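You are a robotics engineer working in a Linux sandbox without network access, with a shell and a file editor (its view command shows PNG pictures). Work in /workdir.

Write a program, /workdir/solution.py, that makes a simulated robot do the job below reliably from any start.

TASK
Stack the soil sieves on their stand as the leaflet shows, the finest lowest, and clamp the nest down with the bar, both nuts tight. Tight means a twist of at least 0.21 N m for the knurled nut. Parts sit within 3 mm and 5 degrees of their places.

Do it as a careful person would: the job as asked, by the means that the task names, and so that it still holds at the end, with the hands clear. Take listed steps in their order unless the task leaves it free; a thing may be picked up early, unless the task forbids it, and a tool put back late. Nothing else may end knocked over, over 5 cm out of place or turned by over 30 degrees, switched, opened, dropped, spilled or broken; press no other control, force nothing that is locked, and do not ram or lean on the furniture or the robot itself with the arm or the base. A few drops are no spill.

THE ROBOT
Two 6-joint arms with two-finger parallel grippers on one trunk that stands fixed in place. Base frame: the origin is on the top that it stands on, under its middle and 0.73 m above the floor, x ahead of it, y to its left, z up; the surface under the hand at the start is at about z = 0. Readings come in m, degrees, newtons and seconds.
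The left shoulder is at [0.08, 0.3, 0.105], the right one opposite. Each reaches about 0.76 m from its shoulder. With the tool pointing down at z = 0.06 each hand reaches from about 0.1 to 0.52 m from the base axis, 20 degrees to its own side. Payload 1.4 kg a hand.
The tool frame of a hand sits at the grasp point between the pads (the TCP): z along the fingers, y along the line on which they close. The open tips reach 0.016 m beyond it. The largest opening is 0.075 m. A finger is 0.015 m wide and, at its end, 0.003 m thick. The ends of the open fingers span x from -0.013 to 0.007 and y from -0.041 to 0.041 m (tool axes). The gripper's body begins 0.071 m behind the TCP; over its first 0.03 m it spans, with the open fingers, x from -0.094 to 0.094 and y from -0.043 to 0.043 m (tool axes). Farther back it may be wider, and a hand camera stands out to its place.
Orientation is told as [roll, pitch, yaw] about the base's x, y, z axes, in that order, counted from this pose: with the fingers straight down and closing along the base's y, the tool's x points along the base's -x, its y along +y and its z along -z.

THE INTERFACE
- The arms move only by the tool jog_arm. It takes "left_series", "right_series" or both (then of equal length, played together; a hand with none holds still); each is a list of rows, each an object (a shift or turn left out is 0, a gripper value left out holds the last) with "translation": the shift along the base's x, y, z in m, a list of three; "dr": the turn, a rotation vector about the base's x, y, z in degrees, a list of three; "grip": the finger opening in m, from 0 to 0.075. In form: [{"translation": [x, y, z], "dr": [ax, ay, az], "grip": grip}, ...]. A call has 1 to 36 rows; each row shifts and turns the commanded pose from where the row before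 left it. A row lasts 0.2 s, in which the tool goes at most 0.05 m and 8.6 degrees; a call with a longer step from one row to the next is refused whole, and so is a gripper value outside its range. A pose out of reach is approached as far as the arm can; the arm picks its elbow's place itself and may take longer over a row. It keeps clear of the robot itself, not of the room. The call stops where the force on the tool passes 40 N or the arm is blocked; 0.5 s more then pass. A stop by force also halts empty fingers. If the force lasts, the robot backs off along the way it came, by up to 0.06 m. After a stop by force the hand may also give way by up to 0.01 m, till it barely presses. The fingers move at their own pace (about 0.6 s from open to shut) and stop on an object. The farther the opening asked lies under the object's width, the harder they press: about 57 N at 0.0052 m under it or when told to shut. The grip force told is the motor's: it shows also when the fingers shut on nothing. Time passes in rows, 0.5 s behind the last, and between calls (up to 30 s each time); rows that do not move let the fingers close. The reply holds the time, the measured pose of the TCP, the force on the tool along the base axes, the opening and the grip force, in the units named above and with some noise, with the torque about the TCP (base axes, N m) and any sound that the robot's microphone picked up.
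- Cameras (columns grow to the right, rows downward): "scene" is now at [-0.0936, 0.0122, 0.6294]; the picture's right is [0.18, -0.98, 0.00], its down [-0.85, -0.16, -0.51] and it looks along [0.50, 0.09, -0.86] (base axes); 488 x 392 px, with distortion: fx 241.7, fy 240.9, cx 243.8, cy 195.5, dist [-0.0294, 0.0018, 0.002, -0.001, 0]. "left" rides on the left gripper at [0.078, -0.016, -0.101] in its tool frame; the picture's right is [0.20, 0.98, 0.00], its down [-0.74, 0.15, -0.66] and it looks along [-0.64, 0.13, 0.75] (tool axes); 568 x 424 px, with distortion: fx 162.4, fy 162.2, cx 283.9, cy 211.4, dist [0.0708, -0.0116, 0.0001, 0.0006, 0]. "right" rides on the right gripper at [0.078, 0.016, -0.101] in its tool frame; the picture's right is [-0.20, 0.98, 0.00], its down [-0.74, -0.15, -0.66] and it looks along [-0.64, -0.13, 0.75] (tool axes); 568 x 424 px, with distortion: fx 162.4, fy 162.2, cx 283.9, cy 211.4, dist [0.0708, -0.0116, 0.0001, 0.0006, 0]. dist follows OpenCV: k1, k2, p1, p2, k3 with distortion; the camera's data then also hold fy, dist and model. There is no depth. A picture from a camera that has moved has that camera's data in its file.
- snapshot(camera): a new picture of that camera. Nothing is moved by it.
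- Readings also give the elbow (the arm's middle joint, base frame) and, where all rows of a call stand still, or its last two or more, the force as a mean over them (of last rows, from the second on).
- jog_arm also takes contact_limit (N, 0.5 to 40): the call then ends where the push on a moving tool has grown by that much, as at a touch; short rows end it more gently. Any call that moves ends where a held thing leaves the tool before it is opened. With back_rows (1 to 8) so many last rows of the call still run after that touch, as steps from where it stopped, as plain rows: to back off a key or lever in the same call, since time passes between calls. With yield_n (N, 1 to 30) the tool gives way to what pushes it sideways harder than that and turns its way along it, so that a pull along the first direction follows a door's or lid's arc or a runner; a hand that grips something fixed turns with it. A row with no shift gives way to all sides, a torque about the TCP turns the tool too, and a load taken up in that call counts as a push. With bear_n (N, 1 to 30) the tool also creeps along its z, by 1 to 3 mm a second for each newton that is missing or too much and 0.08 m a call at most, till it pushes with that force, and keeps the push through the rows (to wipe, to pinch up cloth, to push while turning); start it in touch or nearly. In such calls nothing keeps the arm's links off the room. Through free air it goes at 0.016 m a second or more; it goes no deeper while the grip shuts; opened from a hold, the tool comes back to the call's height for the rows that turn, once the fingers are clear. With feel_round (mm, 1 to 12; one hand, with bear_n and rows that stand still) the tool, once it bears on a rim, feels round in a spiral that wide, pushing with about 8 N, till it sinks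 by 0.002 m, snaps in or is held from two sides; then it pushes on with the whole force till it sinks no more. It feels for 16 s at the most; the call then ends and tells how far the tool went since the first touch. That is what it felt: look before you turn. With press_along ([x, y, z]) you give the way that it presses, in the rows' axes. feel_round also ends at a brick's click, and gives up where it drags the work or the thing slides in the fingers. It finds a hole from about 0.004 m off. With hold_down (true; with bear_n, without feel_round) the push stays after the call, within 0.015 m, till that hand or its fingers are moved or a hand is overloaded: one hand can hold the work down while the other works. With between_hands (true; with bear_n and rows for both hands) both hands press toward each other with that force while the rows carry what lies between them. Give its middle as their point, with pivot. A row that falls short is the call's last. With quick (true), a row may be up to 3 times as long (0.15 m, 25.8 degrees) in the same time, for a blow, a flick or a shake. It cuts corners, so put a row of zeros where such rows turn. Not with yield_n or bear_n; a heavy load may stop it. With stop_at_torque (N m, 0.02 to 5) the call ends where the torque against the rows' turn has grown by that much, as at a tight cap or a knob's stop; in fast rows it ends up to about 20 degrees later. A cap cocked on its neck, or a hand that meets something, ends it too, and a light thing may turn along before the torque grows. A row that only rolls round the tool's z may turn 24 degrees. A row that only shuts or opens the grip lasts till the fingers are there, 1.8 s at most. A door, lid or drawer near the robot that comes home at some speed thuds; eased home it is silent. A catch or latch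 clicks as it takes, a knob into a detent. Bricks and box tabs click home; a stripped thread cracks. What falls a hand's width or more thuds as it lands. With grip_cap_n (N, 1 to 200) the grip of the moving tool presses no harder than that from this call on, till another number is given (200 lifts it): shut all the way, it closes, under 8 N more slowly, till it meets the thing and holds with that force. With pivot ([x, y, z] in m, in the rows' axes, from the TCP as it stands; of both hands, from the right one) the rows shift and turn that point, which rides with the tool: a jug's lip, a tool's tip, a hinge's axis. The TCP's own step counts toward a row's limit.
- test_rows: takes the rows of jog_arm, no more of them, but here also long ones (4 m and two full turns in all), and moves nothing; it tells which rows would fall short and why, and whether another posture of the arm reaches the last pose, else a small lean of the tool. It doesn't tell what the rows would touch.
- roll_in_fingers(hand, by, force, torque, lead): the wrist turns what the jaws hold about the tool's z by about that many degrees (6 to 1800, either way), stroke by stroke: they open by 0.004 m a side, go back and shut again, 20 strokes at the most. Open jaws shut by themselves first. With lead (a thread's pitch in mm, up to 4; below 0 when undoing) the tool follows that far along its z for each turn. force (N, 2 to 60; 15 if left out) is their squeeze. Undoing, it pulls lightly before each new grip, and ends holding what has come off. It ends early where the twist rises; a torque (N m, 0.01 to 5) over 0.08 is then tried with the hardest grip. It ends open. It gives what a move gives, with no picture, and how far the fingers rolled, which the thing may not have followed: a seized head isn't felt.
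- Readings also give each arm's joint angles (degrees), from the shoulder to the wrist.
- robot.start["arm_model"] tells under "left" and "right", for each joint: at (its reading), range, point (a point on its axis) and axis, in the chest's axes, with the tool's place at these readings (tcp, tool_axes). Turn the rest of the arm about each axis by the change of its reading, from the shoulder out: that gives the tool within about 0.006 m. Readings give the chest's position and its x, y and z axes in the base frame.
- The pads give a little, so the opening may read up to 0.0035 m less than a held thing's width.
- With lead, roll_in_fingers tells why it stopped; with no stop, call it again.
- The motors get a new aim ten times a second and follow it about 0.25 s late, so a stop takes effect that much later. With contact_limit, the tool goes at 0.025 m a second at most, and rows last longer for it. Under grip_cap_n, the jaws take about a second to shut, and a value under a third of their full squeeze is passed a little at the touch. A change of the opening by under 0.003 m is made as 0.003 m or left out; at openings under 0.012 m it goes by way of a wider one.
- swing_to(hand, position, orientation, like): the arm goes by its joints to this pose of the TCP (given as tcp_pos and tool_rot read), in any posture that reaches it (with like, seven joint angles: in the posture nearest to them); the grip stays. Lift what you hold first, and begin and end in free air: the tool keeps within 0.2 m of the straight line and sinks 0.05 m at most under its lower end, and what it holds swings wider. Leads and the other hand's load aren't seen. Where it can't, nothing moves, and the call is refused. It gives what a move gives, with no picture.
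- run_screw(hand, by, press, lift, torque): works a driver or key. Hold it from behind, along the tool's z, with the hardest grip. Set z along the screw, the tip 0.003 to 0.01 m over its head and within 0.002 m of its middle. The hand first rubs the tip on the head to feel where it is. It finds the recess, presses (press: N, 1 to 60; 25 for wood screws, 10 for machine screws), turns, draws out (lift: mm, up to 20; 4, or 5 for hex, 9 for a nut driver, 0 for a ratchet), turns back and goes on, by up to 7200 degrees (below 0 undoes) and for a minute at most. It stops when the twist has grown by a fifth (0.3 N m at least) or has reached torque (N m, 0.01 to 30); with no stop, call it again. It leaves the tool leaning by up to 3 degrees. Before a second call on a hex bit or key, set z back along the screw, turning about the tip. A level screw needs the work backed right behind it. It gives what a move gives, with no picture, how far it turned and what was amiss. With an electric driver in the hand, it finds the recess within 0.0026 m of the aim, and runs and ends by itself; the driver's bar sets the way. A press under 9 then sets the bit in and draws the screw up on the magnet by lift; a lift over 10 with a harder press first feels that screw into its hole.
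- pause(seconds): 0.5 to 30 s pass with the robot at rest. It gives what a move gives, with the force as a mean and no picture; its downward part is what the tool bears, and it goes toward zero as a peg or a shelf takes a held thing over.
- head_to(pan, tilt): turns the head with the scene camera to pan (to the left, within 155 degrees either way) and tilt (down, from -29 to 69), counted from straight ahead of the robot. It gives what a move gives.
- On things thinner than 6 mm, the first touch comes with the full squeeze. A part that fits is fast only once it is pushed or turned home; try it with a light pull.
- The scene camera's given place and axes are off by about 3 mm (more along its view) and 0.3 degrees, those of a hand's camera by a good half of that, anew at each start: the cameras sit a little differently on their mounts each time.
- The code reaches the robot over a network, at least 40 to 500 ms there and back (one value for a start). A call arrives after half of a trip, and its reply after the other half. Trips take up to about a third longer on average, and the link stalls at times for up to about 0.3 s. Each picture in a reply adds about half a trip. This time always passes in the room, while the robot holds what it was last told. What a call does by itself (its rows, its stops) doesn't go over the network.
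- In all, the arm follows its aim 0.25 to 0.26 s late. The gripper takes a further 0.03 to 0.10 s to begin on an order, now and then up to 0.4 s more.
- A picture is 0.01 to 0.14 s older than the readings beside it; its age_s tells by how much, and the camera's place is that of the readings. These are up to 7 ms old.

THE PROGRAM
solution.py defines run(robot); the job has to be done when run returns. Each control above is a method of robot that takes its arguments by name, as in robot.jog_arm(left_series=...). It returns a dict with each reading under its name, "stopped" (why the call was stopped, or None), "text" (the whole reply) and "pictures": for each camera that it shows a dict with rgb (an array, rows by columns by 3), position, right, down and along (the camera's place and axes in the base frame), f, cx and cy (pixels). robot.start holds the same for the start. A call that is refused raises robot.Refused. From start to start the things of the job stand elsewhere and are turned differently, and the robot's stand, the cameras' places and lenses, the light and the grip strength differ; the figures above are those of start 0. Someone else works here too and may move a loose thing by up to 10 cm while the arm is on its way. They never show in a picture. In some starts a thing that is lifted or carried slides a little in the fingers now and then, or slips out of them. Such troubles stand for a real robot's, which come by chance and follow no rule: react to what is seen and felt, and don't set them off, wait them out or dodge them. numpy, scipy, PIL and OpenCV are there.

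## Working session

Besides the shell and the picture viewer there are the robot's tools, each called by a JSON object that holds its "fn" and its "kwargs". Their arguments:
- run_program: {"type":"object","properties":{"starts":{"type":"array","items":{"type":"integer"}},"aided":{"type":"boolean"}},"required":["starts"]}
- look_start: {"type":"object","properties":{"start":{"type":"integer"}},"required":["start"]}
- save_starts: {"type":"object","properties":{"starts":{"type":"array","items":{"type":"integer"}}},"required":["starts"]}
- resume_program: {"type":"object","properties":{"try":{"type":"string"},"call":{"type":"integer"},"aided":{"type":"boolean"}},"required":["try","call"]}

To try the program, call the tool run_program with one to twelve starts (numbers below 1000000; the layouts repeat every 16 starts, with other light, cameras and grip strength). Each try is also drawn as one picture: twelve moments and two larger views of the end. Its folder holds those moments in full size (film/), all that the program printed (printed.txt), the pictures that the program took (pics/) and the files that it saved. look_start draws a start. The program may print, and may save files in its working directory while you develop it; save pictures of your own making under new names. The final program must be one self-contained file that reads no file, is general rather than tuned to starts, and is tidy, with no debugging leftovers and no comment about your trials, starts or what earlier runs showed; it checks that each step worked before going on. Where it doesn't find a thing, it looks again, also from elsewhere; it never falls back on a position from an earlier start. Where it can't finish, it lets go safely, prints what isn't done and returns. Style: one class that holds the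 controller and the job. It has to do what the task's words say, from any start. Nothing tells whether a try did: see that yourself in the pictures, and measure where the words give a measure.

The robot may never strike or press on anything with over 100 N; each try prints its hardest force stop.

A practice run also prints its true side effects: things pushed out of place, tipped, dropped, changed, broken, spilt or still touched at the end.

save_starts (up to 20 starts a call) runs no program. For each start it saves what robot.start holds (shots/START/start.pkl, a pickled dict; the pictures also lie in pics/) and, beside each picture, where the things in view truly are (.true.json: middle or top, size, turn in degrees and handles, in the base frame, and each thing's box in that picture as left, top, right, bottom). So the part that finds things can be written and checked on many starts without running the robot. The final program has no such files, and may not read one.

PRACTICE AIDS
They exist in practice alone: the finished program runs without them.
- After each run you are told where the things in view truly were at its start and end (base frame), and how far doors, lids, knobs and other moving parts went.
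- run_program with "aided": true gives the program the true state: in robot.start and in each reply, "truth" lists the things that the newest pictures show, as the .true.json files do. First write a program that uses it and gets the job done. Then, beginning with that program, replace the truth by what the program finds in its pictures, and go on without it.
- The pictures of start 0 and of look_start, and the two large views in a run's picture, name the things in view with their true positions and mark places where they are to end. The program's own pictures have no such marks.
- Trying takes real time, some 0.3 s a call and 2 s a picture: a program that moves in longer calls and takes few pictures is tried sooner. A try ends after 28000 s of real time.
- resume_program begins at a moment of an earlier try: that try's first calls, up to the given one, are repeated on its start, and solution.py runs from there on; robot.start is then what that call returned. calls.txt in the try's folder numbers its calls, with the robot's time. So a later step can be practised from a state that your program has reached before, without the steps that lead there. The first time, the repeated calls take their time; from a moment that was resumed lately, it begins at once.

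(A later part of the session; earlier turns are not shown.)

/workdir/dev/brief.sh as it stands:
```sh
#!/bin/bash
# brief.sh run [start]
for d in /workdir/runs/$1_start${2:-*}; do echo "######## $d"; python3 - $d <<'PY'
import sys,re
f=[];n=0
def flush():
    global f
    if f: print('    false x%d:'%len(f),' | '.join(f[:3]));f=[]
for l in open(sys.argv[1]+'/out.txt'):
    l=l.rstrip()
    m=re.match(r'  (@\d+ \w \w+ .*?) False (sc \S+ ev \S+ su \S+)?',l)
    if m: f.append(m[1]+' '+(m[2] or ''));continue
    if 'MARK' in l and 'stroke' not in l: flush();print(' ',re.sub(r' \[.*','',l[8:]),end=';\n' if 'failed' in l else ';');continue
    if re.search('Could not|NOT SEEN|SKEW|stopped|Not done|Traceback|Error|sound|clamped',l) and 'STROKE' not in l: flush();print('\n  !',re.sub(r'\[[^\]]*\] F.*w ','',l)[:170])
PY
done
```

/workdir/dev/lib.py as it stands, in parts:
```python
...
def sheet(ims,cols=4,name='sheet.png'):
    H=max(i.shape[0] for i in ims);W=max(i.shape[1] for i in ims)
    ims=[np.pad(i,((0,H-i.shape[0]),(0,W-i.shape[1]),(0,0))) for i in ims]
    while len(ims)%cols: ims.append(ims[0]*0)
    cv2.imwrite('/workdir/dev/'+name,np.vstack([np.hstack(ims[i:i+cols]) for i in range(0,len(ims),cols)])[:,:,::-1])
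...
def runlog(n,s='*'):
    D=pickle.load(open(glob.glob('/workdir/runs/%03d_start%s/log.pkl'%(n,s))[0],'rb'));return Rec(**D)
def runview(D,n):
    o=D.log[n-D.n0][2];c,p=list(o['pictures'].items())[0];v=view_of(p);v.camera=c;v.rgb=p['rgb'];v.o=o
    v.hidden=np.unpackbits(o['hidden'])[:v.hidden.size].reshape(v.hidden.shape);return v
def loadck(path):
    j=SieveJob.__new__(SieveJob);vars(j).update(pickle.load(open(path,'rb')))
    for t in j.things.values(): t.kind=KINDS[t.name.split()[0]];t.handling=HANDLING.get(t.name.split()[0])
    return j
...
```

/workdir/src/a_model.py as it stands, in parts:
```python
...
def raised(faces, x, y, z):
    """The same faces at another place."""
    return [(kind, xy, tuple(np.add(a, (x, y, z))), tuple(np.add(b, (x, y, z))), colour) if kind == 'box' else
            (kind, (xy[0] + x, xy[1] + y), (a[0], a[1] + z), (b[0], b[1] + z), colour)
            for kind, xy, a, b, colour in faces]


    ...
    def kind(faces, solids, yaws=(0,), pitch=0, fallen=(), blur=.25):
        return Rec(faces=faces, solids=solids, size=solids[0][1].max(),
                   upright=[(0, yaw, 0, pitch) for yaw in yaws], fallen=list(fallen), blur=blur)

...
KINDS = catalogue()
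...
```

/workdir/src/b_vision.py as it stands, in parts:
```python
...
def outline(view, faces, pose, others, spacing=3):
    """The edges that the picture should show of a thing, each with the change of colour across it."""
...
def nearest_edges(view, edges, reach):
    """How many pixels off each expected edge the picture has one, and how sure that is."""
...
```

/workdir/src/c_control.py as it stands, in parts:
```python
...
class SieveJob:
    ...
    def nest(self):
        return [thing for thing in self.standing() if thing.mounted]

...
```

```bash
cd /workdir; for s in 38 39 40 46; do dev/brief.sh 027 $s | cut -c1-260; done
```

```text
######## /workdir/runs/027_start38
  find the parts 26 real 307;  fit the pan 50 real 364;  fit the blue 78 real 423;  fit the green 111 real 501;  fit the yellow 139 real 560;
  ! Could not fit the red yet: the red does not sit right.
  failed 167 real 628;
  fit the red 202 real 704;  fit the lid 235 real 789;    false x2: @251 l sight stand sc 0.45 ev 184 su 3.2 | @251 l sight stand sc 0.45 ev 188 su 0.3

  ! Could not fit the bar yet: the stand is not as it was.
  failed 252 real 824;
    false x2: @265 l sight stand sc 0.44 ev 292 su 0.6 | @265 l sight stand sc 0.45 ev 291 su 0.0

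  ! Could not fit the bar yet: the stand is not as it was.
  failed 266 real 860;
    false x2: @275 l sight stand sc 0.44 ev 190 su 1.2 | @275 l sight stand sc 0.44 ev 190 su 0.0

  ! Could not fit the bar yet: the stand is not as it was.
  failed 276 real 878;
    false x2: @287 l sight stand sc 0.44 ev 201 su 1.5 | @287 l sight stand sc 0.45 ev 200 su 0.1

  ! Could not fit the bar yet: the stand is not as it was.
  failed 288 real 900;
    false x2: @297 l sight stand sc 0.44 ev 189 su 0.1 | @297 l sight stand sc 0.44 ev 188 su 0.0

  ! Could not fit the bar yet: the stand is not as it was.
  failed 298 real 916;
    false x2: @303 l sight stand sc 0.44 ev 168 su 0.0 | @303 l sight stand sc 0.43 ev 168 su 0.0

  ! Could not fit the bar yet: the stand is not as it was.
  failed 304 real 926;

  ! Not done: fit the bar, put on nut 1, run down nut 1, put on nut 2, run down nut 2, tighten nut 1, tighten nut 2
######## /workdir/runs/027_start39
    false x1: @19 r sight green sc 0.37 ev 20 su 0.1
  find the parts 26 real 322;  fit the pan 49 real 378;  fit the blue 74 real 430;  fit the green 99 real 488;  fit the yellow 123 real 537;  fit the red 148 real 594;  fit the lid 172 real 642;
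  ! SKEW 35 2.240322868282611 left [[ 0.5892  0.5736 -0.569   0.0041]
    false x2: @209 l sight stand sc 0.44 ev 201 su 0.9 | @209 l sight stand sc 0.45 ev 203 su 0.3

  ! Could not fit the bar yet: the stand is not as it was.
  failed 210 real 720;
    false x3: @217 l sight stand sc 0.45 ev 188 su 0.4 | @219 l sight stand sc 0.43 ev 195 su 0.2 | @219 l sight stand sc 0.43 ev 196 su 0.1

  ! Could not fit the bar yet: the stand is not as it was.
  failed 220 real 738;
    false x2: @227 l sight stand sc 0.44 ev 186 su 0.0 | @227 l sight stand sc 0.44 ev 185 su 0.0

  ! Could not fit the bar yet: the stand is not as it was.
  failed 228 real 752;
    false x2: @235 l sight stand sc 0.44 ev 190 su 0.1 | @235 l sight stand sc 0.45 ev 190 su 0.1

  ! Could not fit the bar yet: the stand is not as it was.
  failed 236 real 765;
    false x2: @243 l sight stand sc 0.45 ev 189 su 0.1 | @243 l sight stand sc 0.45 ev 191 su 0.1

  ! Could not fit the bar yet: the stand is not as it was.
  failed 244 real 776;
    false x2: @253 l sight stand sc 0.44 ev 199 su 0.3 | @253 l sight stand sc 0.45 ev 195 su 0.2

  ! Could not fit the bar yet: the stand is not as it was.
  failed 254 real 792;

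  ! Not done: fit the bar, put on nut 1, run down nut 1, put on nut 2, run down nut 2, tighten nut 1, tighten nut 2
######## /workdir/runs/027_start40
    false x1: @19 r sight green sc 0.45 ev 83 su 0.7
  find the parts 26 real 305;  fit the pan 50 real 357;    false x1: @55 l sight blue sc 0.04 ev 280 su 8.4

  ! Could not fit the blue yet: the blue was not where it had been.
  failed 56 real 375;
  fit the blue 85 real 437;  fit the green 110 real 494;  fit the yellow 135 real 549;  fit the red 160 real 604;  fit the lid 185 real 663;  fit the bar 213 real 711;  put on nut 1 241 real 783;  run down nut 1 333 real 1146;    false x1: @346 r watch nut 2 

  ! Could not put on nut 2 yet: the nut 2 is not seen in the fingers.
  failed 347 real 1168;
    false x2: @348 r watch nut 2  | @351 r watch nut 2 

  ! Could not put on nut 2 yet: the nut 2 is not seen in the fingers.
  failed 352 real 1172;
    false x2: @353 r watch nut 2  | @356 r watch nut 2 

  ! Could not put on nut 2 yet: the nut 2 is not seen in the fingers.
  failed 357 real 1176;
    false x2: @358 r watch nut 2  | @361 r watch nut 2 

  ! Could not put on nut 2 yet: the nut 2 is not seen in the fingers.
  failed 362 real 1180;
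    false x2: @363 r watch nut 2  | @366 r watch nut 2 

  ! Could not put on nut 2 yet: the nut 2 is not seen in the fingers.
  failed 367 real 1184;
    false x2: @368 r watch nut 2  | @371 r watch nut 2 

  ! Could not put on nut 2 yet: the nut 2 is not seen in the fingers.
  failed 372 real 1188;

  ! Not done: put on nut 2, run down nut 2, tighten nut 1, tighten nut 2
######## /workdir/runs/027_start46
  find the parts 26 real 305;    false x1: @29 r sight pan sc 0.03 ev 257 su 1.3

  ! Could not fit the pan yet: the pan was not where it had been.
  failed 30 real 326;
    false x1: @35 r sight pan sc 0.07 ev 247 su 0.6

  ! Could not fit the pan yet: the pan was not where it had been.
  failed 36 real 344;
  fit the pan 62 real 395;  fit the blue 89 real 446;  fit the green 122 real 516;  fit the yellow 148 real 574;  fit the red 173 real 632;  fit the lid 199 real 680;    false x2: @213 l sight stand sc 0.41 ev 196 su 3.6 | @213 l sight stand sc 0.42 ev 198 su 

  ! Could not fit the bar yet: the stand is not as it was.
  failed 214 real 708;
    false x2: @218 l sight stand sc 0.43 ev 199 su 1.6 | @218 l sight stand sc 0.44 ev 197 su 0.7

  ! Could not fit the bar yet: the stand is not as it was.
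  failed 219 real 716;
    false x2: @223 l sight stand sc 0.43 ev 203 su 1.2 | @223 l sight stand sc 0.43 ev 200 su 0.7

  ! Could not fit the bar yet: the stand is not as it was.
  failed 224 real 724;
    false x3: @230 l sight stand sc 0.45 ev 188 su 1.1 | @234 l sight stand sc 0.44 ev 185 su 1.9 | @234 l sight stand sc 0.45 ev 180 su 2.0

  ! Could not fit the bar yet: the stand is not as it was.
  failed 235 real 749;
    false x2: @240 l sight stand sc 0.44 ev 186 su 0.4 | @240 l sight stand sc 0.44 ev 187 su 0.1

  ! Could not fit the bar yet: the stand is not as it was.
  failed 241 real 761;
    false x2: @246 l sight stand sc 0.44 ev 186 su 0.3 | @246 l sight stand sc 0.44 ev 193 su 0.2

  ! Could not fit the bar yet: the stand is not as it was.
  failed 247 real 771;

  ! Not done: fit the bar, put on nut 1, run down nut 1, put on nut 2, run down nut 2, tighten nut 1, tighten nut 2
```

```bash
cd /workdir; export OMP_NUM_THREADS=1; python3 dev/show.py 27:46 213 -b -s760; cp dev/sheet.png dev/a.png; grep -n -A14 "CHOOSE nut 2" runs/027_start40/out.txt | tail -3 | cut -c1-200; grep -n "@34[0-9]\|#34[0-9]" runs/027_start40/out.txt | cut -c1-220;  python3 dev/show.py 27:40 344 346 -f -r -s700
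```

```text
648-  #345 jog_ r 29 t646.8 [0.1966, 0.0085, 0.2236] F [-1.7, -2.3, -3.2] T [-0.04, -0.05, -0.04] w 0.0302 51.7   
649-  @346 r watch nut 2 False None [ 4.6 -0.1 19.4] lean 0.3
650-Could not put on nut 2 yet: the nut 2 is not seen in the fingers.
642:  #340 jog_ r 11 t636.3 [0.4093, -0.4164, 0.0148] F [0.1, 0.2, 0.6] T [0.02, 0.1, 0.01] w 0.05 0.0   {'contact_limit': 20}
643:  @341 r sight nut 2 True sc 0.91 ev 62 su 1.6 d [ 1.  -0.1 -0.3 -0.  -0.  -0.1] [0.4152, -0.4143, 0.0, 0.0]
644:  #342 jog_ r 1 t637.6 [0.4105, -0.4173, 0.015] F [-2.7, 1.2, -0.7] T [0.04, 0.03, -0.01] w 0.0302 52.1   
645:  #343 jog_ r 7 t639.6 [0.4119, -0.4172, 0.0531] F [0.1, 0.0, -0.9] T [-0.04, -0.03, 0.03] w 0.0302 52.2   
646:  @344 r watch nut 2 True sc 0.93 ev 28 su 0.2 d [ 0.3  0.2 -0.4  0.2  0.   0. ] [ 4.6 -0.1 19.4] lean 0.3
648:  #345 jog_ r 29 t646.8 [0.1966, 0.0085, 0.2236] F [-1.7, -2.3, -3.2] T [-0.04, -0.05, -0.04] w 0.0302 51.7   
649:  @346 r watch nut 2 False None [ 4.6 -0.1 19.4] lean 0.3
653:  @348 r watch nut 2 False None [ 4.6 -0.1 19.4] lean 0.3
654:  @349 s sight stand True sc 0.79 ev 249 su 0.3 d [-0.2 -0.2  0.3 -0.1 -0.1 -0. ] [0.2637, 0.0071, 0.0, 168.0825]
```

View /workdir/dev/a.png

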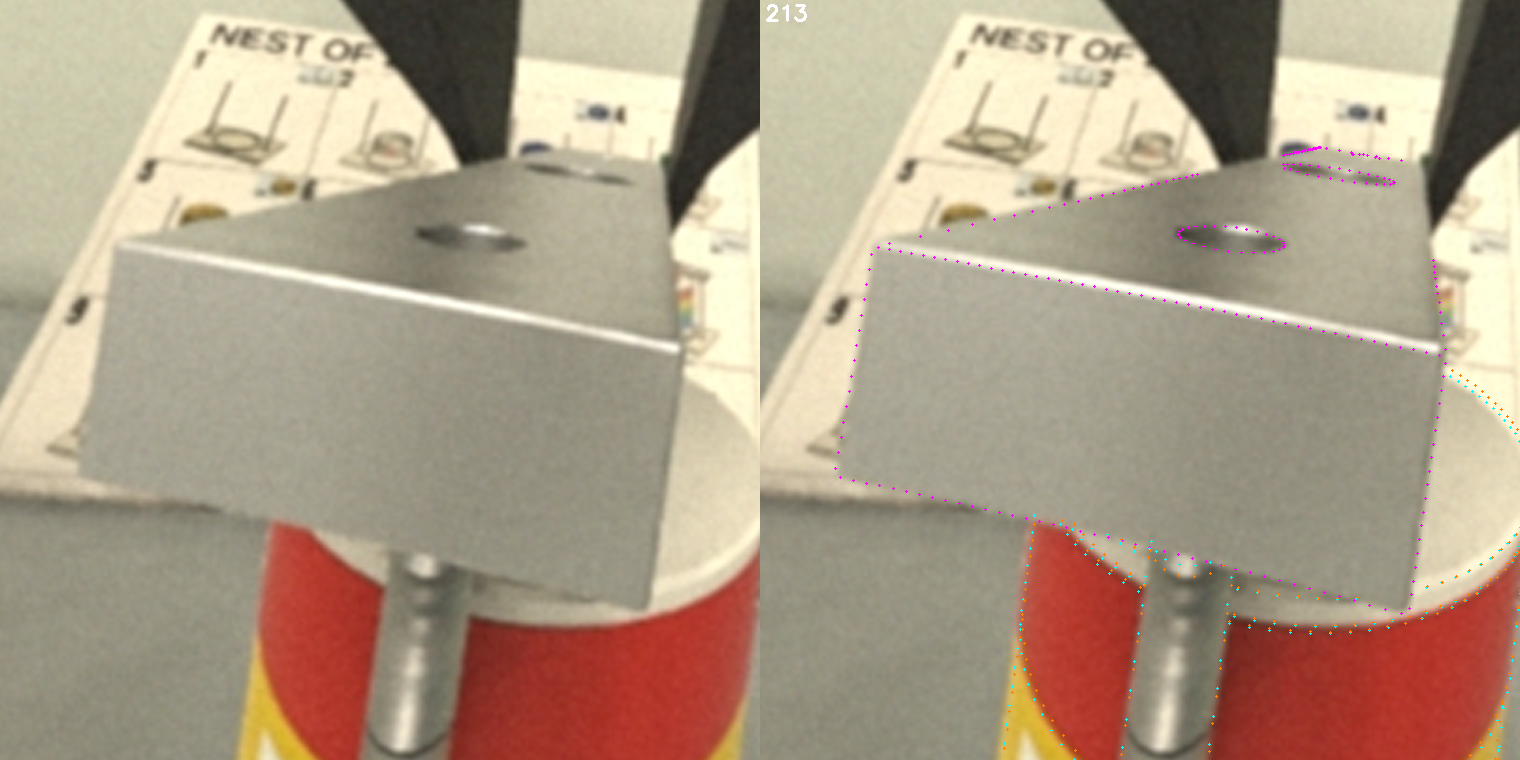

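```bash
cd /workdir; export OMP_NUM_THREADS=1; cat > dev/t2.py <<'E'
exec(open('/workdir/dev/lib.py').read())
D=runlog(27,46);v=runview(D,213);F=[F for F in D.fits if F['n']==213][-1]
j=loadck('/workdir/runs/027_start46/ck_214.pkl');parts=[p for p in j.nest() if p.seated]
faces=j.stand.kind.faces+[f for p in parts for f in raised(p.kind.faces,*j.state[p.slots[:3]])]
e=outline(v,faces,F['f']['pose'],[(KINDS['bar'].faces,j.loads['left'].pose)]);o,s=nearest_edges(v,e,1.5)
im=cv2.resize(v.rgb,None,fx=3,fy=3,interpolation=cv2.INTER_CUBIC)
for a,k in zip(e.pixels,s*np.exp(-o**2)): cv2.circle(im,tuple(np.round(a*3+1).astype(int).tolist()),2,(0,255,255) if k>.4 else (255,0,255),-1)
lo,hi=(e.pixels.min(0)*3-20).astype(int).clip(0),(e.pixels.max(0)*3+20).astype(int)
a=im[lo[1]:hi[1],lo[0]:hi[0]][::-1,::-1]
D=runlog(27,40);v=runview(D,346);b=v.rgb.copy();b[v.hidden>0]=b[v.hidden>0]//2+np.array([90,0,0],np.uint8)
sheet([a,cv2.resize(b,None,fx=1.6,fy=1.6)[::-1,::-1]],2)
E
python3 dev/t2.py
```

```text
(no output)
```

View /workdir/dev/sheet.png

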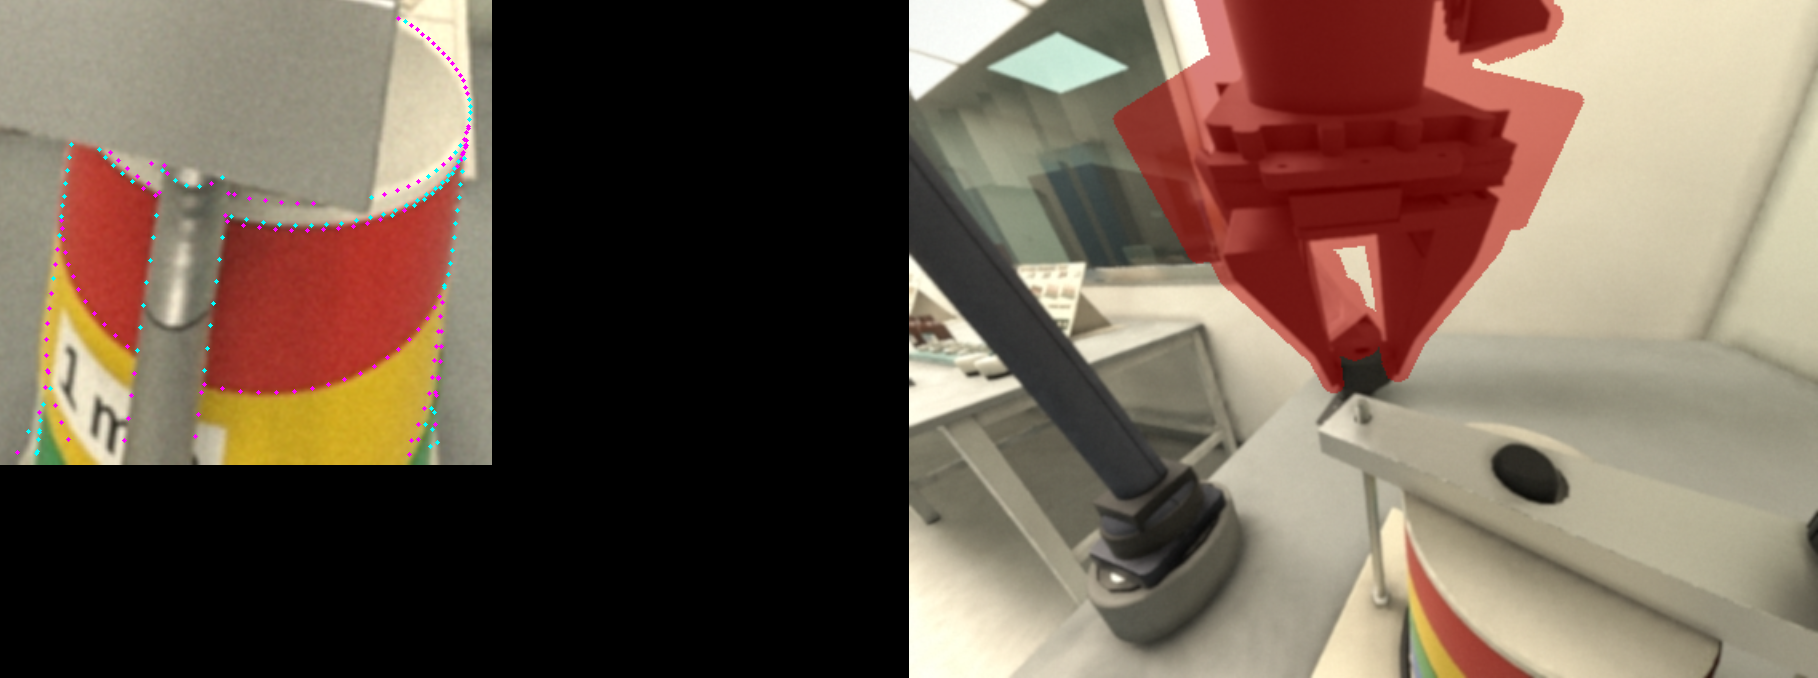

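```bash
cd /workdir; for s in 32 33 34 35 36 37 42 47; do dev/brief.sh 027 $s | sed 's/ real [0-9]*//g; s/fit the //g' | grep -v '^$' | cut -c1-330; done
```

```text
######## /workdir/runs/027_start32
  find the parts 26;  pan 57;    false x1: @62 l sight blue sc 0.05 ev 275 su 0.2
  ! Could not blue yet: the blue was not where it had been.
  failed 63;
  blue 90;  green 115;  yellow 139;  red 165;  lid 192;  bar 222;  put on nut 1 248;
  ! Could not run down nut 1 yet: row 1 steps farther than a row can; nothing moved.
  failed 324;
  ! Could not run down nut 1 yet: row 1 steps farther than a row can; nothing moved.
  failed 327;
  run down nut 1 356;  put on nut 2 380;
  !   #541 jog_ r 20 t971.7 by the amount asked; t  {'stop_at_torque': 0.4}
  !   #546 jog_ r 20 t978.1 by the amount asked; th  {'stop_at_torque': 0.4}
  run down nut 2 548;
  !   #564 jog_ r 31 t1018.8 by the amount asked; t  {'stop_at_torque': 0.4}
  !   #569 jog_ r 32 t1026.1 by the amount asked; th  {'stop_at_torque': 0.4}
  tighten nut 1 571;
  !   #584 jog_ l 30 t1051.0 by the amount asked; the  {'stop_at_torque': 0.4}
  !   #589 jog_ l 30 t1056.5 by the amount asked; the  {'stop_at_torque': 0.4}
  tighten nut 2 591;
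  ! The nest is stacked and clamped.
######## /workdir/runs/027_start33
  find the parts 26;  pan 55;  blue 81;  green 112;  yellow 136;  red 160;  lid 186;  bar 220;  put on nut 1 245;  run down nut 1 333;  put on nut 2 358;
  !   #474 jog_ r 28 t878.8 by the amount asked; t  {'stop_at_torque': 0.4}
  !   #479 jog_ r 28 t885.8 by the amount asked; th  {'stop_at_torque': 0.4}
  run down nut 2 481;
  !   #497 jog_ r 31 t924.0 by the amount asked; t  {'stop_at_torque': 0.4}
  !   #502 jog_ r 31 t931.0 by the amount asked; th  {'stop_at_torque': 0.4}
  tighten nut 1 504;
  !   #515 jog_ r 28 t950.1 by the amount asked; th  {'stop_at_torque': 0.4}
  !   #520 jog_ r 28 t956.0 by the amount asked; th  {'stop_at_torque': 0.4}
  tighten nut 2 522;
  ! The nest is stacked and clamped.
######## /workdir/runs/027_start34
  find the parts 26;  pan 52;  blue 81;  green 113;  yellow 142;  red 166;  lid 191;  bar 217;  put on nut 1 243;  run down nut 1 331;  put on nut 2 357;
  !   #470 jog_ r 30 t1093.3 by the amount asked; th  {'stop_at_torque': 0.4}
  !   #475 jog_ r 30 t1100.8 by the amount asked; th  {'stop_at_torque': 0.4}
  run down nut 2 477;
  !   #492 jog_ r 31 t1148.3 by the amount asked; t  {'stop_at_torque': 0.4}
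  !   #497 jog_ r 32 t1158.0 by the amount asked; th  {'stop_at_torque': 0.4}
  tighten nut 1 499;
  !   #510 jog_ r 29 t1182.9 by the amount asked; th  {'stop_at_torque': 0.4}
  !   #515 jog_ r 30 t1190.3 by the amount asked; th  {'stop_at_torque': 0.4}
  tighten nut 2 517;
  ! The nest is stacked and clamped.
######## /workdir/runs/027_start35
    false x1: @14 l sight pan sc 0.32 ev 22 su 0.3
  find the parts 26;
  ! Could not pan yet: the pan is out of reach.
  failed 28;
  pan 60;  blue 85;  green 114;  yellow 141;  red 166;  lid 191;  bar 236;  put on nut 1 268;  run down nut 1 355;
  ! Could not put on nut 2 yet: the right arm was stopped: row 4 (row 4: joint 4 at its end (1 is at the shoulder); short by 0.006 m and 0.0 degrees).
  failed 379;
  put on nut 2 382;
  !   #493 jog_ r 29 t934.7 by the amount asked; t  {'stop_at_torque': 0.4}
  !   #498 jog_ r 30 t941.4 by the amount asked; th  {'stop_at_torque': 0.4}
  run down nut 2 500;
  !   #520 jog_ r 30 t991.8 by the amount asked; t  {'stop_at_torque': 0.4}
  !   #525 jog_ r 30 t998.3 by the amount asked; th  {'stop_at_torque': 0.4}
  tighten nut 1 527;
  !   #538 jog_ r 30 t1017.7 by the amount asked; th  {'stop_at_torque': 0.4}
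  !   #543 jog_ r 30 t1023.1 by the amount asked; th  {'stop_at_torque': 0.4}
  tighten nut 2 545;
  ! The nest is stacked and clamped.
######## /workdir/runs/027_start36
  find the parts 26;  pan 51;  blue 76;  green 105;  yellow 134;  red 160;  lid 187;
  !   #225 jog_ r 12 t427.9 11 (right hand): the force on the tool changed by as mu  {'contact_limit': 12}
  bar 232;  put on nut 1 257;  run down nut 1 349;  put on nut 2 374;
  !   #499 jog_ r 26 t1000.3 by the amount asked; th  {'stop_at_torque': 0.4}
  !   #504 jog_ r 26 t1006.5 by the amount asked; th  {'stop_at_torque': 0.4}
  run down nut 2 506;
  !   #521 jog_ r 27 t1047.5 by the amount asked; t  {'stop_at_torque': 0.4}
  !   #526 jog_ r 28 t1057.7 by the amount asked; t  {'stop_at_torque': 0.4}
  !   #531 jog_ r 28 t1068.0 by the amount asked; t  {'stop_at_torque': 0.4}
  !   #536 jog_ r 28 t1078.8 by the amount asked; t  {'stop_at_torque': 0.4}
  !   #541 jog_ r 28 t1086.8 by the amount asked; th  {'stop_at_torque': 0.4}
  tighten nut 1 543;
  !   #555 jog_ r 26 t1107.8 by the amount asked; th  {'stop_at_torque': 0.4}
  !   #560 jog_ r 26 t1113.8 by the amount asked; th  {'stop_at_torque': 0.4}
  tighten nut 2 562;
  ! The nest is stacked and clamped.
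######## /workdir/runs/027_start37
    false x1: @12 l sight yellow sc 0.00 ev 41 su 0.5
  find the parts 26;    false x1: @36 r watch pan sc 0.69 ev 241 su 19.1
  ! Could not pan yet: the pan is not in the fingers.
  failed 37;
    false x1: @38 r watch pan sc 0.69 ev 241 su 19.4
  pan 52;  blue 76;  green 102;  yellow 129;  red 154;  lid 183;  bar 212;    false x1: @216 r sight nut 1 sc 0.01 ev 57 su 0.1
  ! Could not put on nut 1 yet: the nut 1 was not where it had been.
  failed 217;
    false x1: @222 r sight nut 1 sc 0.25 ev 57 su 0.8
  ! Could not put on nut 1 yet: the nut 1 was not where it had been.
  failed 223;
  ! Could not put on nut 1 yet: the place is out of the right arm's reach.
  failed 247;
  put on nut 1 251;  run down nut 1 346;  put on nut 2 375;
  !   #476 jog_ r 31 t936.7 by the amount asked; t  {'stop_at_torque': 0.4}
  !   #481 jog_ r 32 t944.1 by the amount asked; th  {'stop_at_torque': 0.4}
  run down nut 2 483;
  !   #498 jog_ r 26 t986.2 by the amount asked; t  {'stop_at_torque': 0.4}
  !   #503 jog_ r 26 t993.9 by the amount asked; th  {'stop_at_torque': 0.4}
  tighten nut 1 505;
  !   #515 jog_ r 31 t1012.2 by the amount asked; th  {'stop_at_torque': 0.4}
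  !   #520 jog_ r 32 t1017.6 by the amount asked; th  {'stop_at_torque': 0.4}
  tighten nut 2 522;
  ! The nest is stacked and clamped.
######## /workdir/runs/027_start42
  find the parts 26;  pan 50;  blue 77;    false x1: @82 r sight green sc 0.03 ev 260 su 0.2
  ! Could not green yet: the green was not where it had been.
  failed 83;
  green 110;  yellow 136;  red 163;  lid 191;  bar 221;  put on nut 1 246;  run down nut 1 333;    false x2: @354 r sight stand sc 0.43 ev 244 su 1.1 | @354 r sight stand sc 0.43 ev 244 su 0.1
  ! Could not put on nut 2 yet: the stand is not as it was.
  failed 355;
    false x2: @362 r sight stand sc 0.55 ev 496 su 71.0 | @366 r sight stand sc 0.64 ev 379 su 37.9
  ! Could not put on nut 2 yet: the place is out of the right arm's reach.
  failed 382;
  put on nut 2 386;
  !   #534 jog_ r 22 t957.5 by the amount asked; t  {'stop_at_torque': 0.4}
  !   #539 jog_ r 22 t964.6 by the amount asked; th  {'stop_at_torque': 0.4}
  run down nut 2 541;
  !   #556 jog_ r 31 t1000.5 by the amount asked; t  {'stop_at_torque': 0.4}
  !   #561 jog_ r 32 t1006.8 by the amount asked; th  {'stop_at_torque': 0.4}
  tighten nut 1 563;
  !   #576 jog_ r 22 t1029.2 by the amount asked; th  {'stop_at_torque': 0.4}
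  !   #581 jog_ r 22 t1035.6 by the amount asked; th  {'stop_at_torque': 0.4}
  tighten nut 2 583;
  ! The nest is stacked and clamped.
######## /workdir/runs/027_start47
  find the parts 26;  pan 51;  blue 75;  green 99;  yellow 131;  red 157;  lid 182;  bar 210;  put on nut 1 236;  run down nut 1 319;    false x1: @333 r sight stand sc 0.44 ev 217 su 5.2
  put on nut 2 344;
  !   #459 jog_ r 28 t993.1 by the amount asked; t  {'stop_at_torque': 0.4}
  !   #464 jog_ r 28 t1001.0 by the amount asked; th  {'stop_at_torque': 0.4}
  run down nut 2 466;
  !   #486 jog_ r 31 t1059.5 by the amount asked; th  {'stop_at_torque': 0.4}
  !   #491 jog_ r 31 t1066.8 by the amount asked; th  {'stop_at_torque': 0.4}
  tighten nut 1 493;
  !   #506 jog_ r 28 t1091.3 by the amount asked; th  {'stop_at_torque': 0.4}
  !   #511 jog_ r 28 t1098.2 by the amount asked; th  {'stop_at_torque': 0.4}
  tighten nut 2 513;
  ! The nest is stacked and clamped.
```

```bash
cd /workdir; f=runs/027_start42/out.txt; awk '/#34[6-9] |#35[0-9] |#36[0-7] /{p=1} /#368 /{exit} p' $f | grep -v "^   ALL" | sed 's/ F / F/; s/, /,/g' | cut -c1-170 | head -70
```

```text
  #347 jog_ r 5 t624.5 [0.4312,-0.0135,0.2242] F[1.7,0.2,0.7] T [0.01,0.02,0.05] w 0.0307 52.9   
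  @348 r watch nut 2 True sc 0.87 ev 33 su 0.0 d [ 0.  -0.   0.1 -0.1  0.   0. ] [10.  -0.  18.1] lean 0.3
  @348 r sight stand True sc 0.68 ev 424 su 2.0 d [-0.4  1.3 -0.7 -0.1 -0.1 -0. ] [0.3609,0.0152,0.0,161.5625]
   MISS at 12: [-0.2 -0.1 12.4  0.1  0.2  0.3]
  #349 jog_ r 4 t626.5 [0.4308,-0.013,0.2185] F[5.1,1.9,1.6] T [-0.01,0.02,0.01] w 0.0307 52.5   
  @350 r watch nut 2 True sc 0.86 ev 33 su 0.0 d [-0.  -0.   0.  -0.1  0.   0. ] [10.  -0.  18.1] lean 0.2
  @350 r sight stand True sc 0.66 ev 438 su 1.4 d [ 0.6  1.   0.2 -0.2 -0.  -0.1] [0.3609,0.0152,0.0,161.5627]
   MISS at 8: [-0.3  0.2  6.3 -0.   0.2  0.1]
  #351 jog_ r 8 t629.3 [0.4308,-0.0133,0.213] F[7.3,2.9,5.8] T [-0.11,0.24,0.04] w 0.0307 52.8   
  @352 r watch nut 2 True sc 0.85 ev 33 su 0.1 d [-0.  -0.1  0.1 -0.4  0.1  0. ] [10.  -0.1 18.1] lean 0.1
  @352 r sight stand True sc 0.69 ev 454 su 0.7 d [-0.6  0.5 -0.2 -0.2 -0.1 -0.1] [0.3609,0.0152,0.0,161.5607]
   MISS at 0: [-0.4 -0.1  0.7 -0.   0.2  0. ]
  #353 jog_ r 12 t633.0 [0.4264,-0.006,0.213] F[-2.0,-3.3,-1.3] T [0.14,0.19,0.1] w 0.0307 52.8   {'stop_at_torque': 0.4}
  @354 r watch nut 2 True sc 0.80 ev 33 su 0.1 d [ 0.  -0.   0.1 -0.3  0.   0. ] [10.  -0.1 18.1] lean 0.2
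  @354 r sight stand False sc 0.43 ev 244 su 1.1 d [ 0.5  0.2  1.1 -0.2 -0.3 -0. ] [0.3609,0.0152,0.0,161.5607]
  @354 r sight stand False sc 0.43 ev 244 su 0.1 d [ 0.6  0.2  1.3 -0.2 -0.4  0. ] [0.3609,0.0152,0.0,161.5607]
Could not put on nut 2 yet: the stand is not as it was.
== MARK failed 355 real 1186 [([0.358,0.014,0.096],0)]
  #356 jog_ r 6 t635.7 [0.4162,-0.0086,0.2267] F[-1.4,-3.6,-23.4] T [0.25,-0.22,-0.07] w 0.0307 52.9   
  @357 r watch nut 2 True sc 0.90 ev 33 su 1.6 d [ 0.1 -0.1  0.9 -7.9  1.2  1.1] [ 9.5 -0.1 18.8] lean 2.8
  @358 s sight stand True sc 0.69 ev 265 su 18.4 d [ 2.6 -0.7  0.8  1.6  1.6  0.9] [0.3616,0.0126,0.0,159.9045]
  route right 4 0.1s room 0.011
  #359 jog_ r 22 t641.5 [0.4405,-0.0226,0.2204] F[12.7,11.7,-8.9] T [-0.23,-0.57,-0.07] w 0.0307 52.9   
  @360 r watch nut 2 True sc 0.89 ev 35 su 2.7 d [-0.2 -1.4  0.1 -0.7  0.1  0.1] [10.5 -0.  19.8] lean 1.3
  @360 r sight stand True sc 0.64 ev 488 su 8.4 d [-11.7   6.9  -0.8  -1.1  -0.9   0.1] [0.3624,0.0122,0.0,159.7441]
  #361 jog_ r 7 t644.2 [0.4465,-0.0252,0.2242] F[8.2,4.1,-16.5] T [0.17,-0.41,0.02] w 0.0307 52.6   
  @362 r watch nut 2 True sc 0.92 ev 36 su 0.9 d [-0.1 -0.8  0.3 -0.2  0.   0. ] [10.4  0.1 20. ] lean 1.2
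  @362 r sight stand False sc 0.55 ev 496 su 71.0 d [-9.8  3.1 -1.8 -0.1  0.1 -0.6] [0.3624,0.0122,0.0,159.7441]
  @362 r sight stand True sc 0.64 ev 492 su 2.2 d [-10.9   3.6  -2.1  -0.2  -0.   -0.8] [0.3657,0.0103,0.0,160.1188]
   MISS at 12: [-0.7 -1.   2.6 -1.1  1.3 -0.9]
  #363 jog_ r 4 t646.6 [0.4447,-0.0307,0.2257] F[0.1,0.5,-22.8] T [0.07,-0.49,-0.04] w 0.0307 52.7   
  @364 r watch nut 2 True sc 0.89 ev 37 su 2.1 d [-0.1 -1.4  0.4 -0.1  0.   0. ] [11.2  0.1 21.3] lean 2.0
  @364 r sight stand True sc 0.62 ev 484 su 20.0 d [-2.1  0.5 -3.2 -0.3 -1.8  0.1] [0.3651,0.0093,0.0,159.5393]
   MISS at 8: [-2.1 -3.6  2.1 -1.4  1.5  0.2]
  #365 jog_ r 4 t648.7 [0.4454,-0.0245,0.2455] F[0.3,0.1,0.1] T [-0.12,-0.01,0.0] w 0.0307 51.9   
  @366 r watch nut 2 True sc 0.93 ev 38 su 0.4 d [ 0.  -0.3  0.5 -0.2  0.   0. ] [11.2  0.1 21.3] lean 3.1
  @366 r sight stand False sc 0.64 ev 379 su 37.9 d [-0.6 -5.6 -3.8  0.4 -1.4  1.5] [0.3651,0.0093,0.0,159.5393]
  @366 r sight stand True sc 0.65 ev 380 su 2.8 d [-0.7 -5.6 -4.   0.5 -1.5  1.5] [0.3676,0.0072,0.0,158.3619]
   MISS at 7: [-2.2 10.4 26.9  3.2 -2.4  2.1]
  #367 jog_ r 13 t652.9 [0.4476,-0.0241,0.2358] F[5.8,2.5,3.1] T [0.02,0.04,0.01] w 0.0307 52.1   
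  @368 r watch nut 2 True sc 0.93 ev 37 su 0.4 d [ 0.  -0.3  0.5 -0.   0.   0. ] [11.1  0.1 21.2] lean 3.8
  @368 r sight stand True sc 0.66 ev 405 su 3.9 d [-1.5 -1.2 -0.9  0.1 -0.2  0.2] [0.3677,0.0065,0.0,158.453]
   MISS at 6: [-1.3 11.9 18.1  3.7 -0.9  0.9]
  #369 jog_ r 7 t655.5 [0.4502,-0.0296,0.238] F[-4.7,-2.6,-3.1] T [0.03,-0.03,0.02] w 0.0307 52.4   
  @370 r watch nut 2 True sc 0.94 ev 38 su 0.4 d [ 0.  -0.3  0.5 -0.1  0.   0. ] [11.1  0.2 21.2] lean 2.0
  @370 r sight stand True sc 0.67 ev 415 su 0.9 d [ 0.1 -1.3 -0.3  0.2  0.   0.1] [0.3677,0.0065,0.0,158.4584]
   MISS at 12: [ 1.2  5.7 21.1  2.  -0.8 -0.1]
  #371 jog_ r 8 t658.3 [0.4475,-0.0323,0.2248] F[5.7,2.9,3.2] T [-0.01,0.06,-0.02] w 0.0307 52.3   
  @372 r watch nut 2 True sc 0.90 ev 37 su 0.4 d [ 0.  -0.3  0.5 -0.   0.   0. ] [11.1  0.2 21.2] lean 0.9
  @372 r sight stand True sc 0.65 ev 470 su 0.1 d [-0.1 -0.1 -0.  -0.1 -0.1  0. ] [0.3676,0.0063,0.0,158.4412]
   MISS at 8: [-1.9  2.5  7.8  0.8  0.2 -0.1]
  #373 jog_ r 3 t660.2 [0.4497,-0.0324,0.2275] F[0.2,0.0,0.7] T [0.05,0.03,-0.02] w 0.0307 52.1   
  @374 r watch nut 2 True sc 0.95 ev 37 su 0.3 d [ 0.  -0.3  0.4 -0.   0.   0. ] [11.1  0.2 21.2] lean 0.8
  @374 r sight stand True sc 0.65 ev 458 su 0.6 d [ 0.2 -0.8 -0.4  0.1  0.   0.1] [0.3677,0.0063,0.0,158.4045]
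   MISS at 7: [ 0.6  2.6 10.9  0.8 -0.3 -0.1]
  #375 jog_ r 4 t662.2 [0.4492,-0.0349,0.221] F[5.3,2.0,1.8] T [-0.04,0.05,0.03] w 0.0307 52.0   
  @376 r watch nut 2 True sc 0.94 ev 38 su 0.4 d [ 0.1 -0.3  0.5  0.   0.   0. ] [11.1  0.2 21.2] lean 0.3
  @376 r sight stand True sc 0.63 ev 471 su 1.6 d [ 1.   0.5  0.5 -0.1  0.   0. ] [0.3679,0.0066,0.0,158.0795]
   MISS at 6: [ 0.2 -0.7  4.2 -0.3  0.2  0.2]
  #377 jog_ r 6 t664.7 [0.4484,-0.0341,0.2174] F[6.6,2.5,4.7] T [-0.06,0.33,0.01] w 0.0303 51.4   
  @378 r watch nut 2 True sc 0.91 ev 38 su 0.5 d [ 0.  -0.4  0.5  0.2 -0.  -0. ] [11.2  0.2 21.3] lean 0.3
  @378 r sight stand True sc 0.64 ev 480 su 1.6 d [ 1.2 -0.2  0.5 -0.1  0.  -0. ] [0.3679,0.0068,0.0,157.9466]
   MISS at 0: [-0.2 -0.1  0.5 -0.2  0.2 -0. ]
  #379 jog_ r 12 t668.4 [0.4471,-0.0286,0.217] F[-3.4,-4.5,-6.8] T [0.11,-0.05,0.1] w 0.0303 50.9   {'stop_at_torque': 0.4}
  @380 r watch nut 2 True sc 0.89 ev 38 su 0.8 d [ 0.  -0.4  0.4  0.5 -0.1 -0.1] [11.2  0.2 21.3] lean 0.6
  @380 r sight stand True sc 0.46 ev 212 su 2.2 d [-0.8 -2.  -0.7  0.3  0.  -0.3] [0.3684,0.007,0.0,157.6712]
  #381 jog_ r 1 t669.9 [0.4477,-0.0285,0.2183] F[1.6,2.1,2.1] T [0.01,0.02,0.06] w 0.0503 0.0   
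Could not put on nut 2 yet: the place is out of the right arm's reach.
== MARK failed 382 real 1277 [([0.379,-0.002,0.096],0)]
  #383 jog_ r 3 t671.3 [0.4486,-0.028,0.2355] F[-3.6,-4.4,-4.4] T [0.07,0.01,0.02] w 0.0503 0.1   
```

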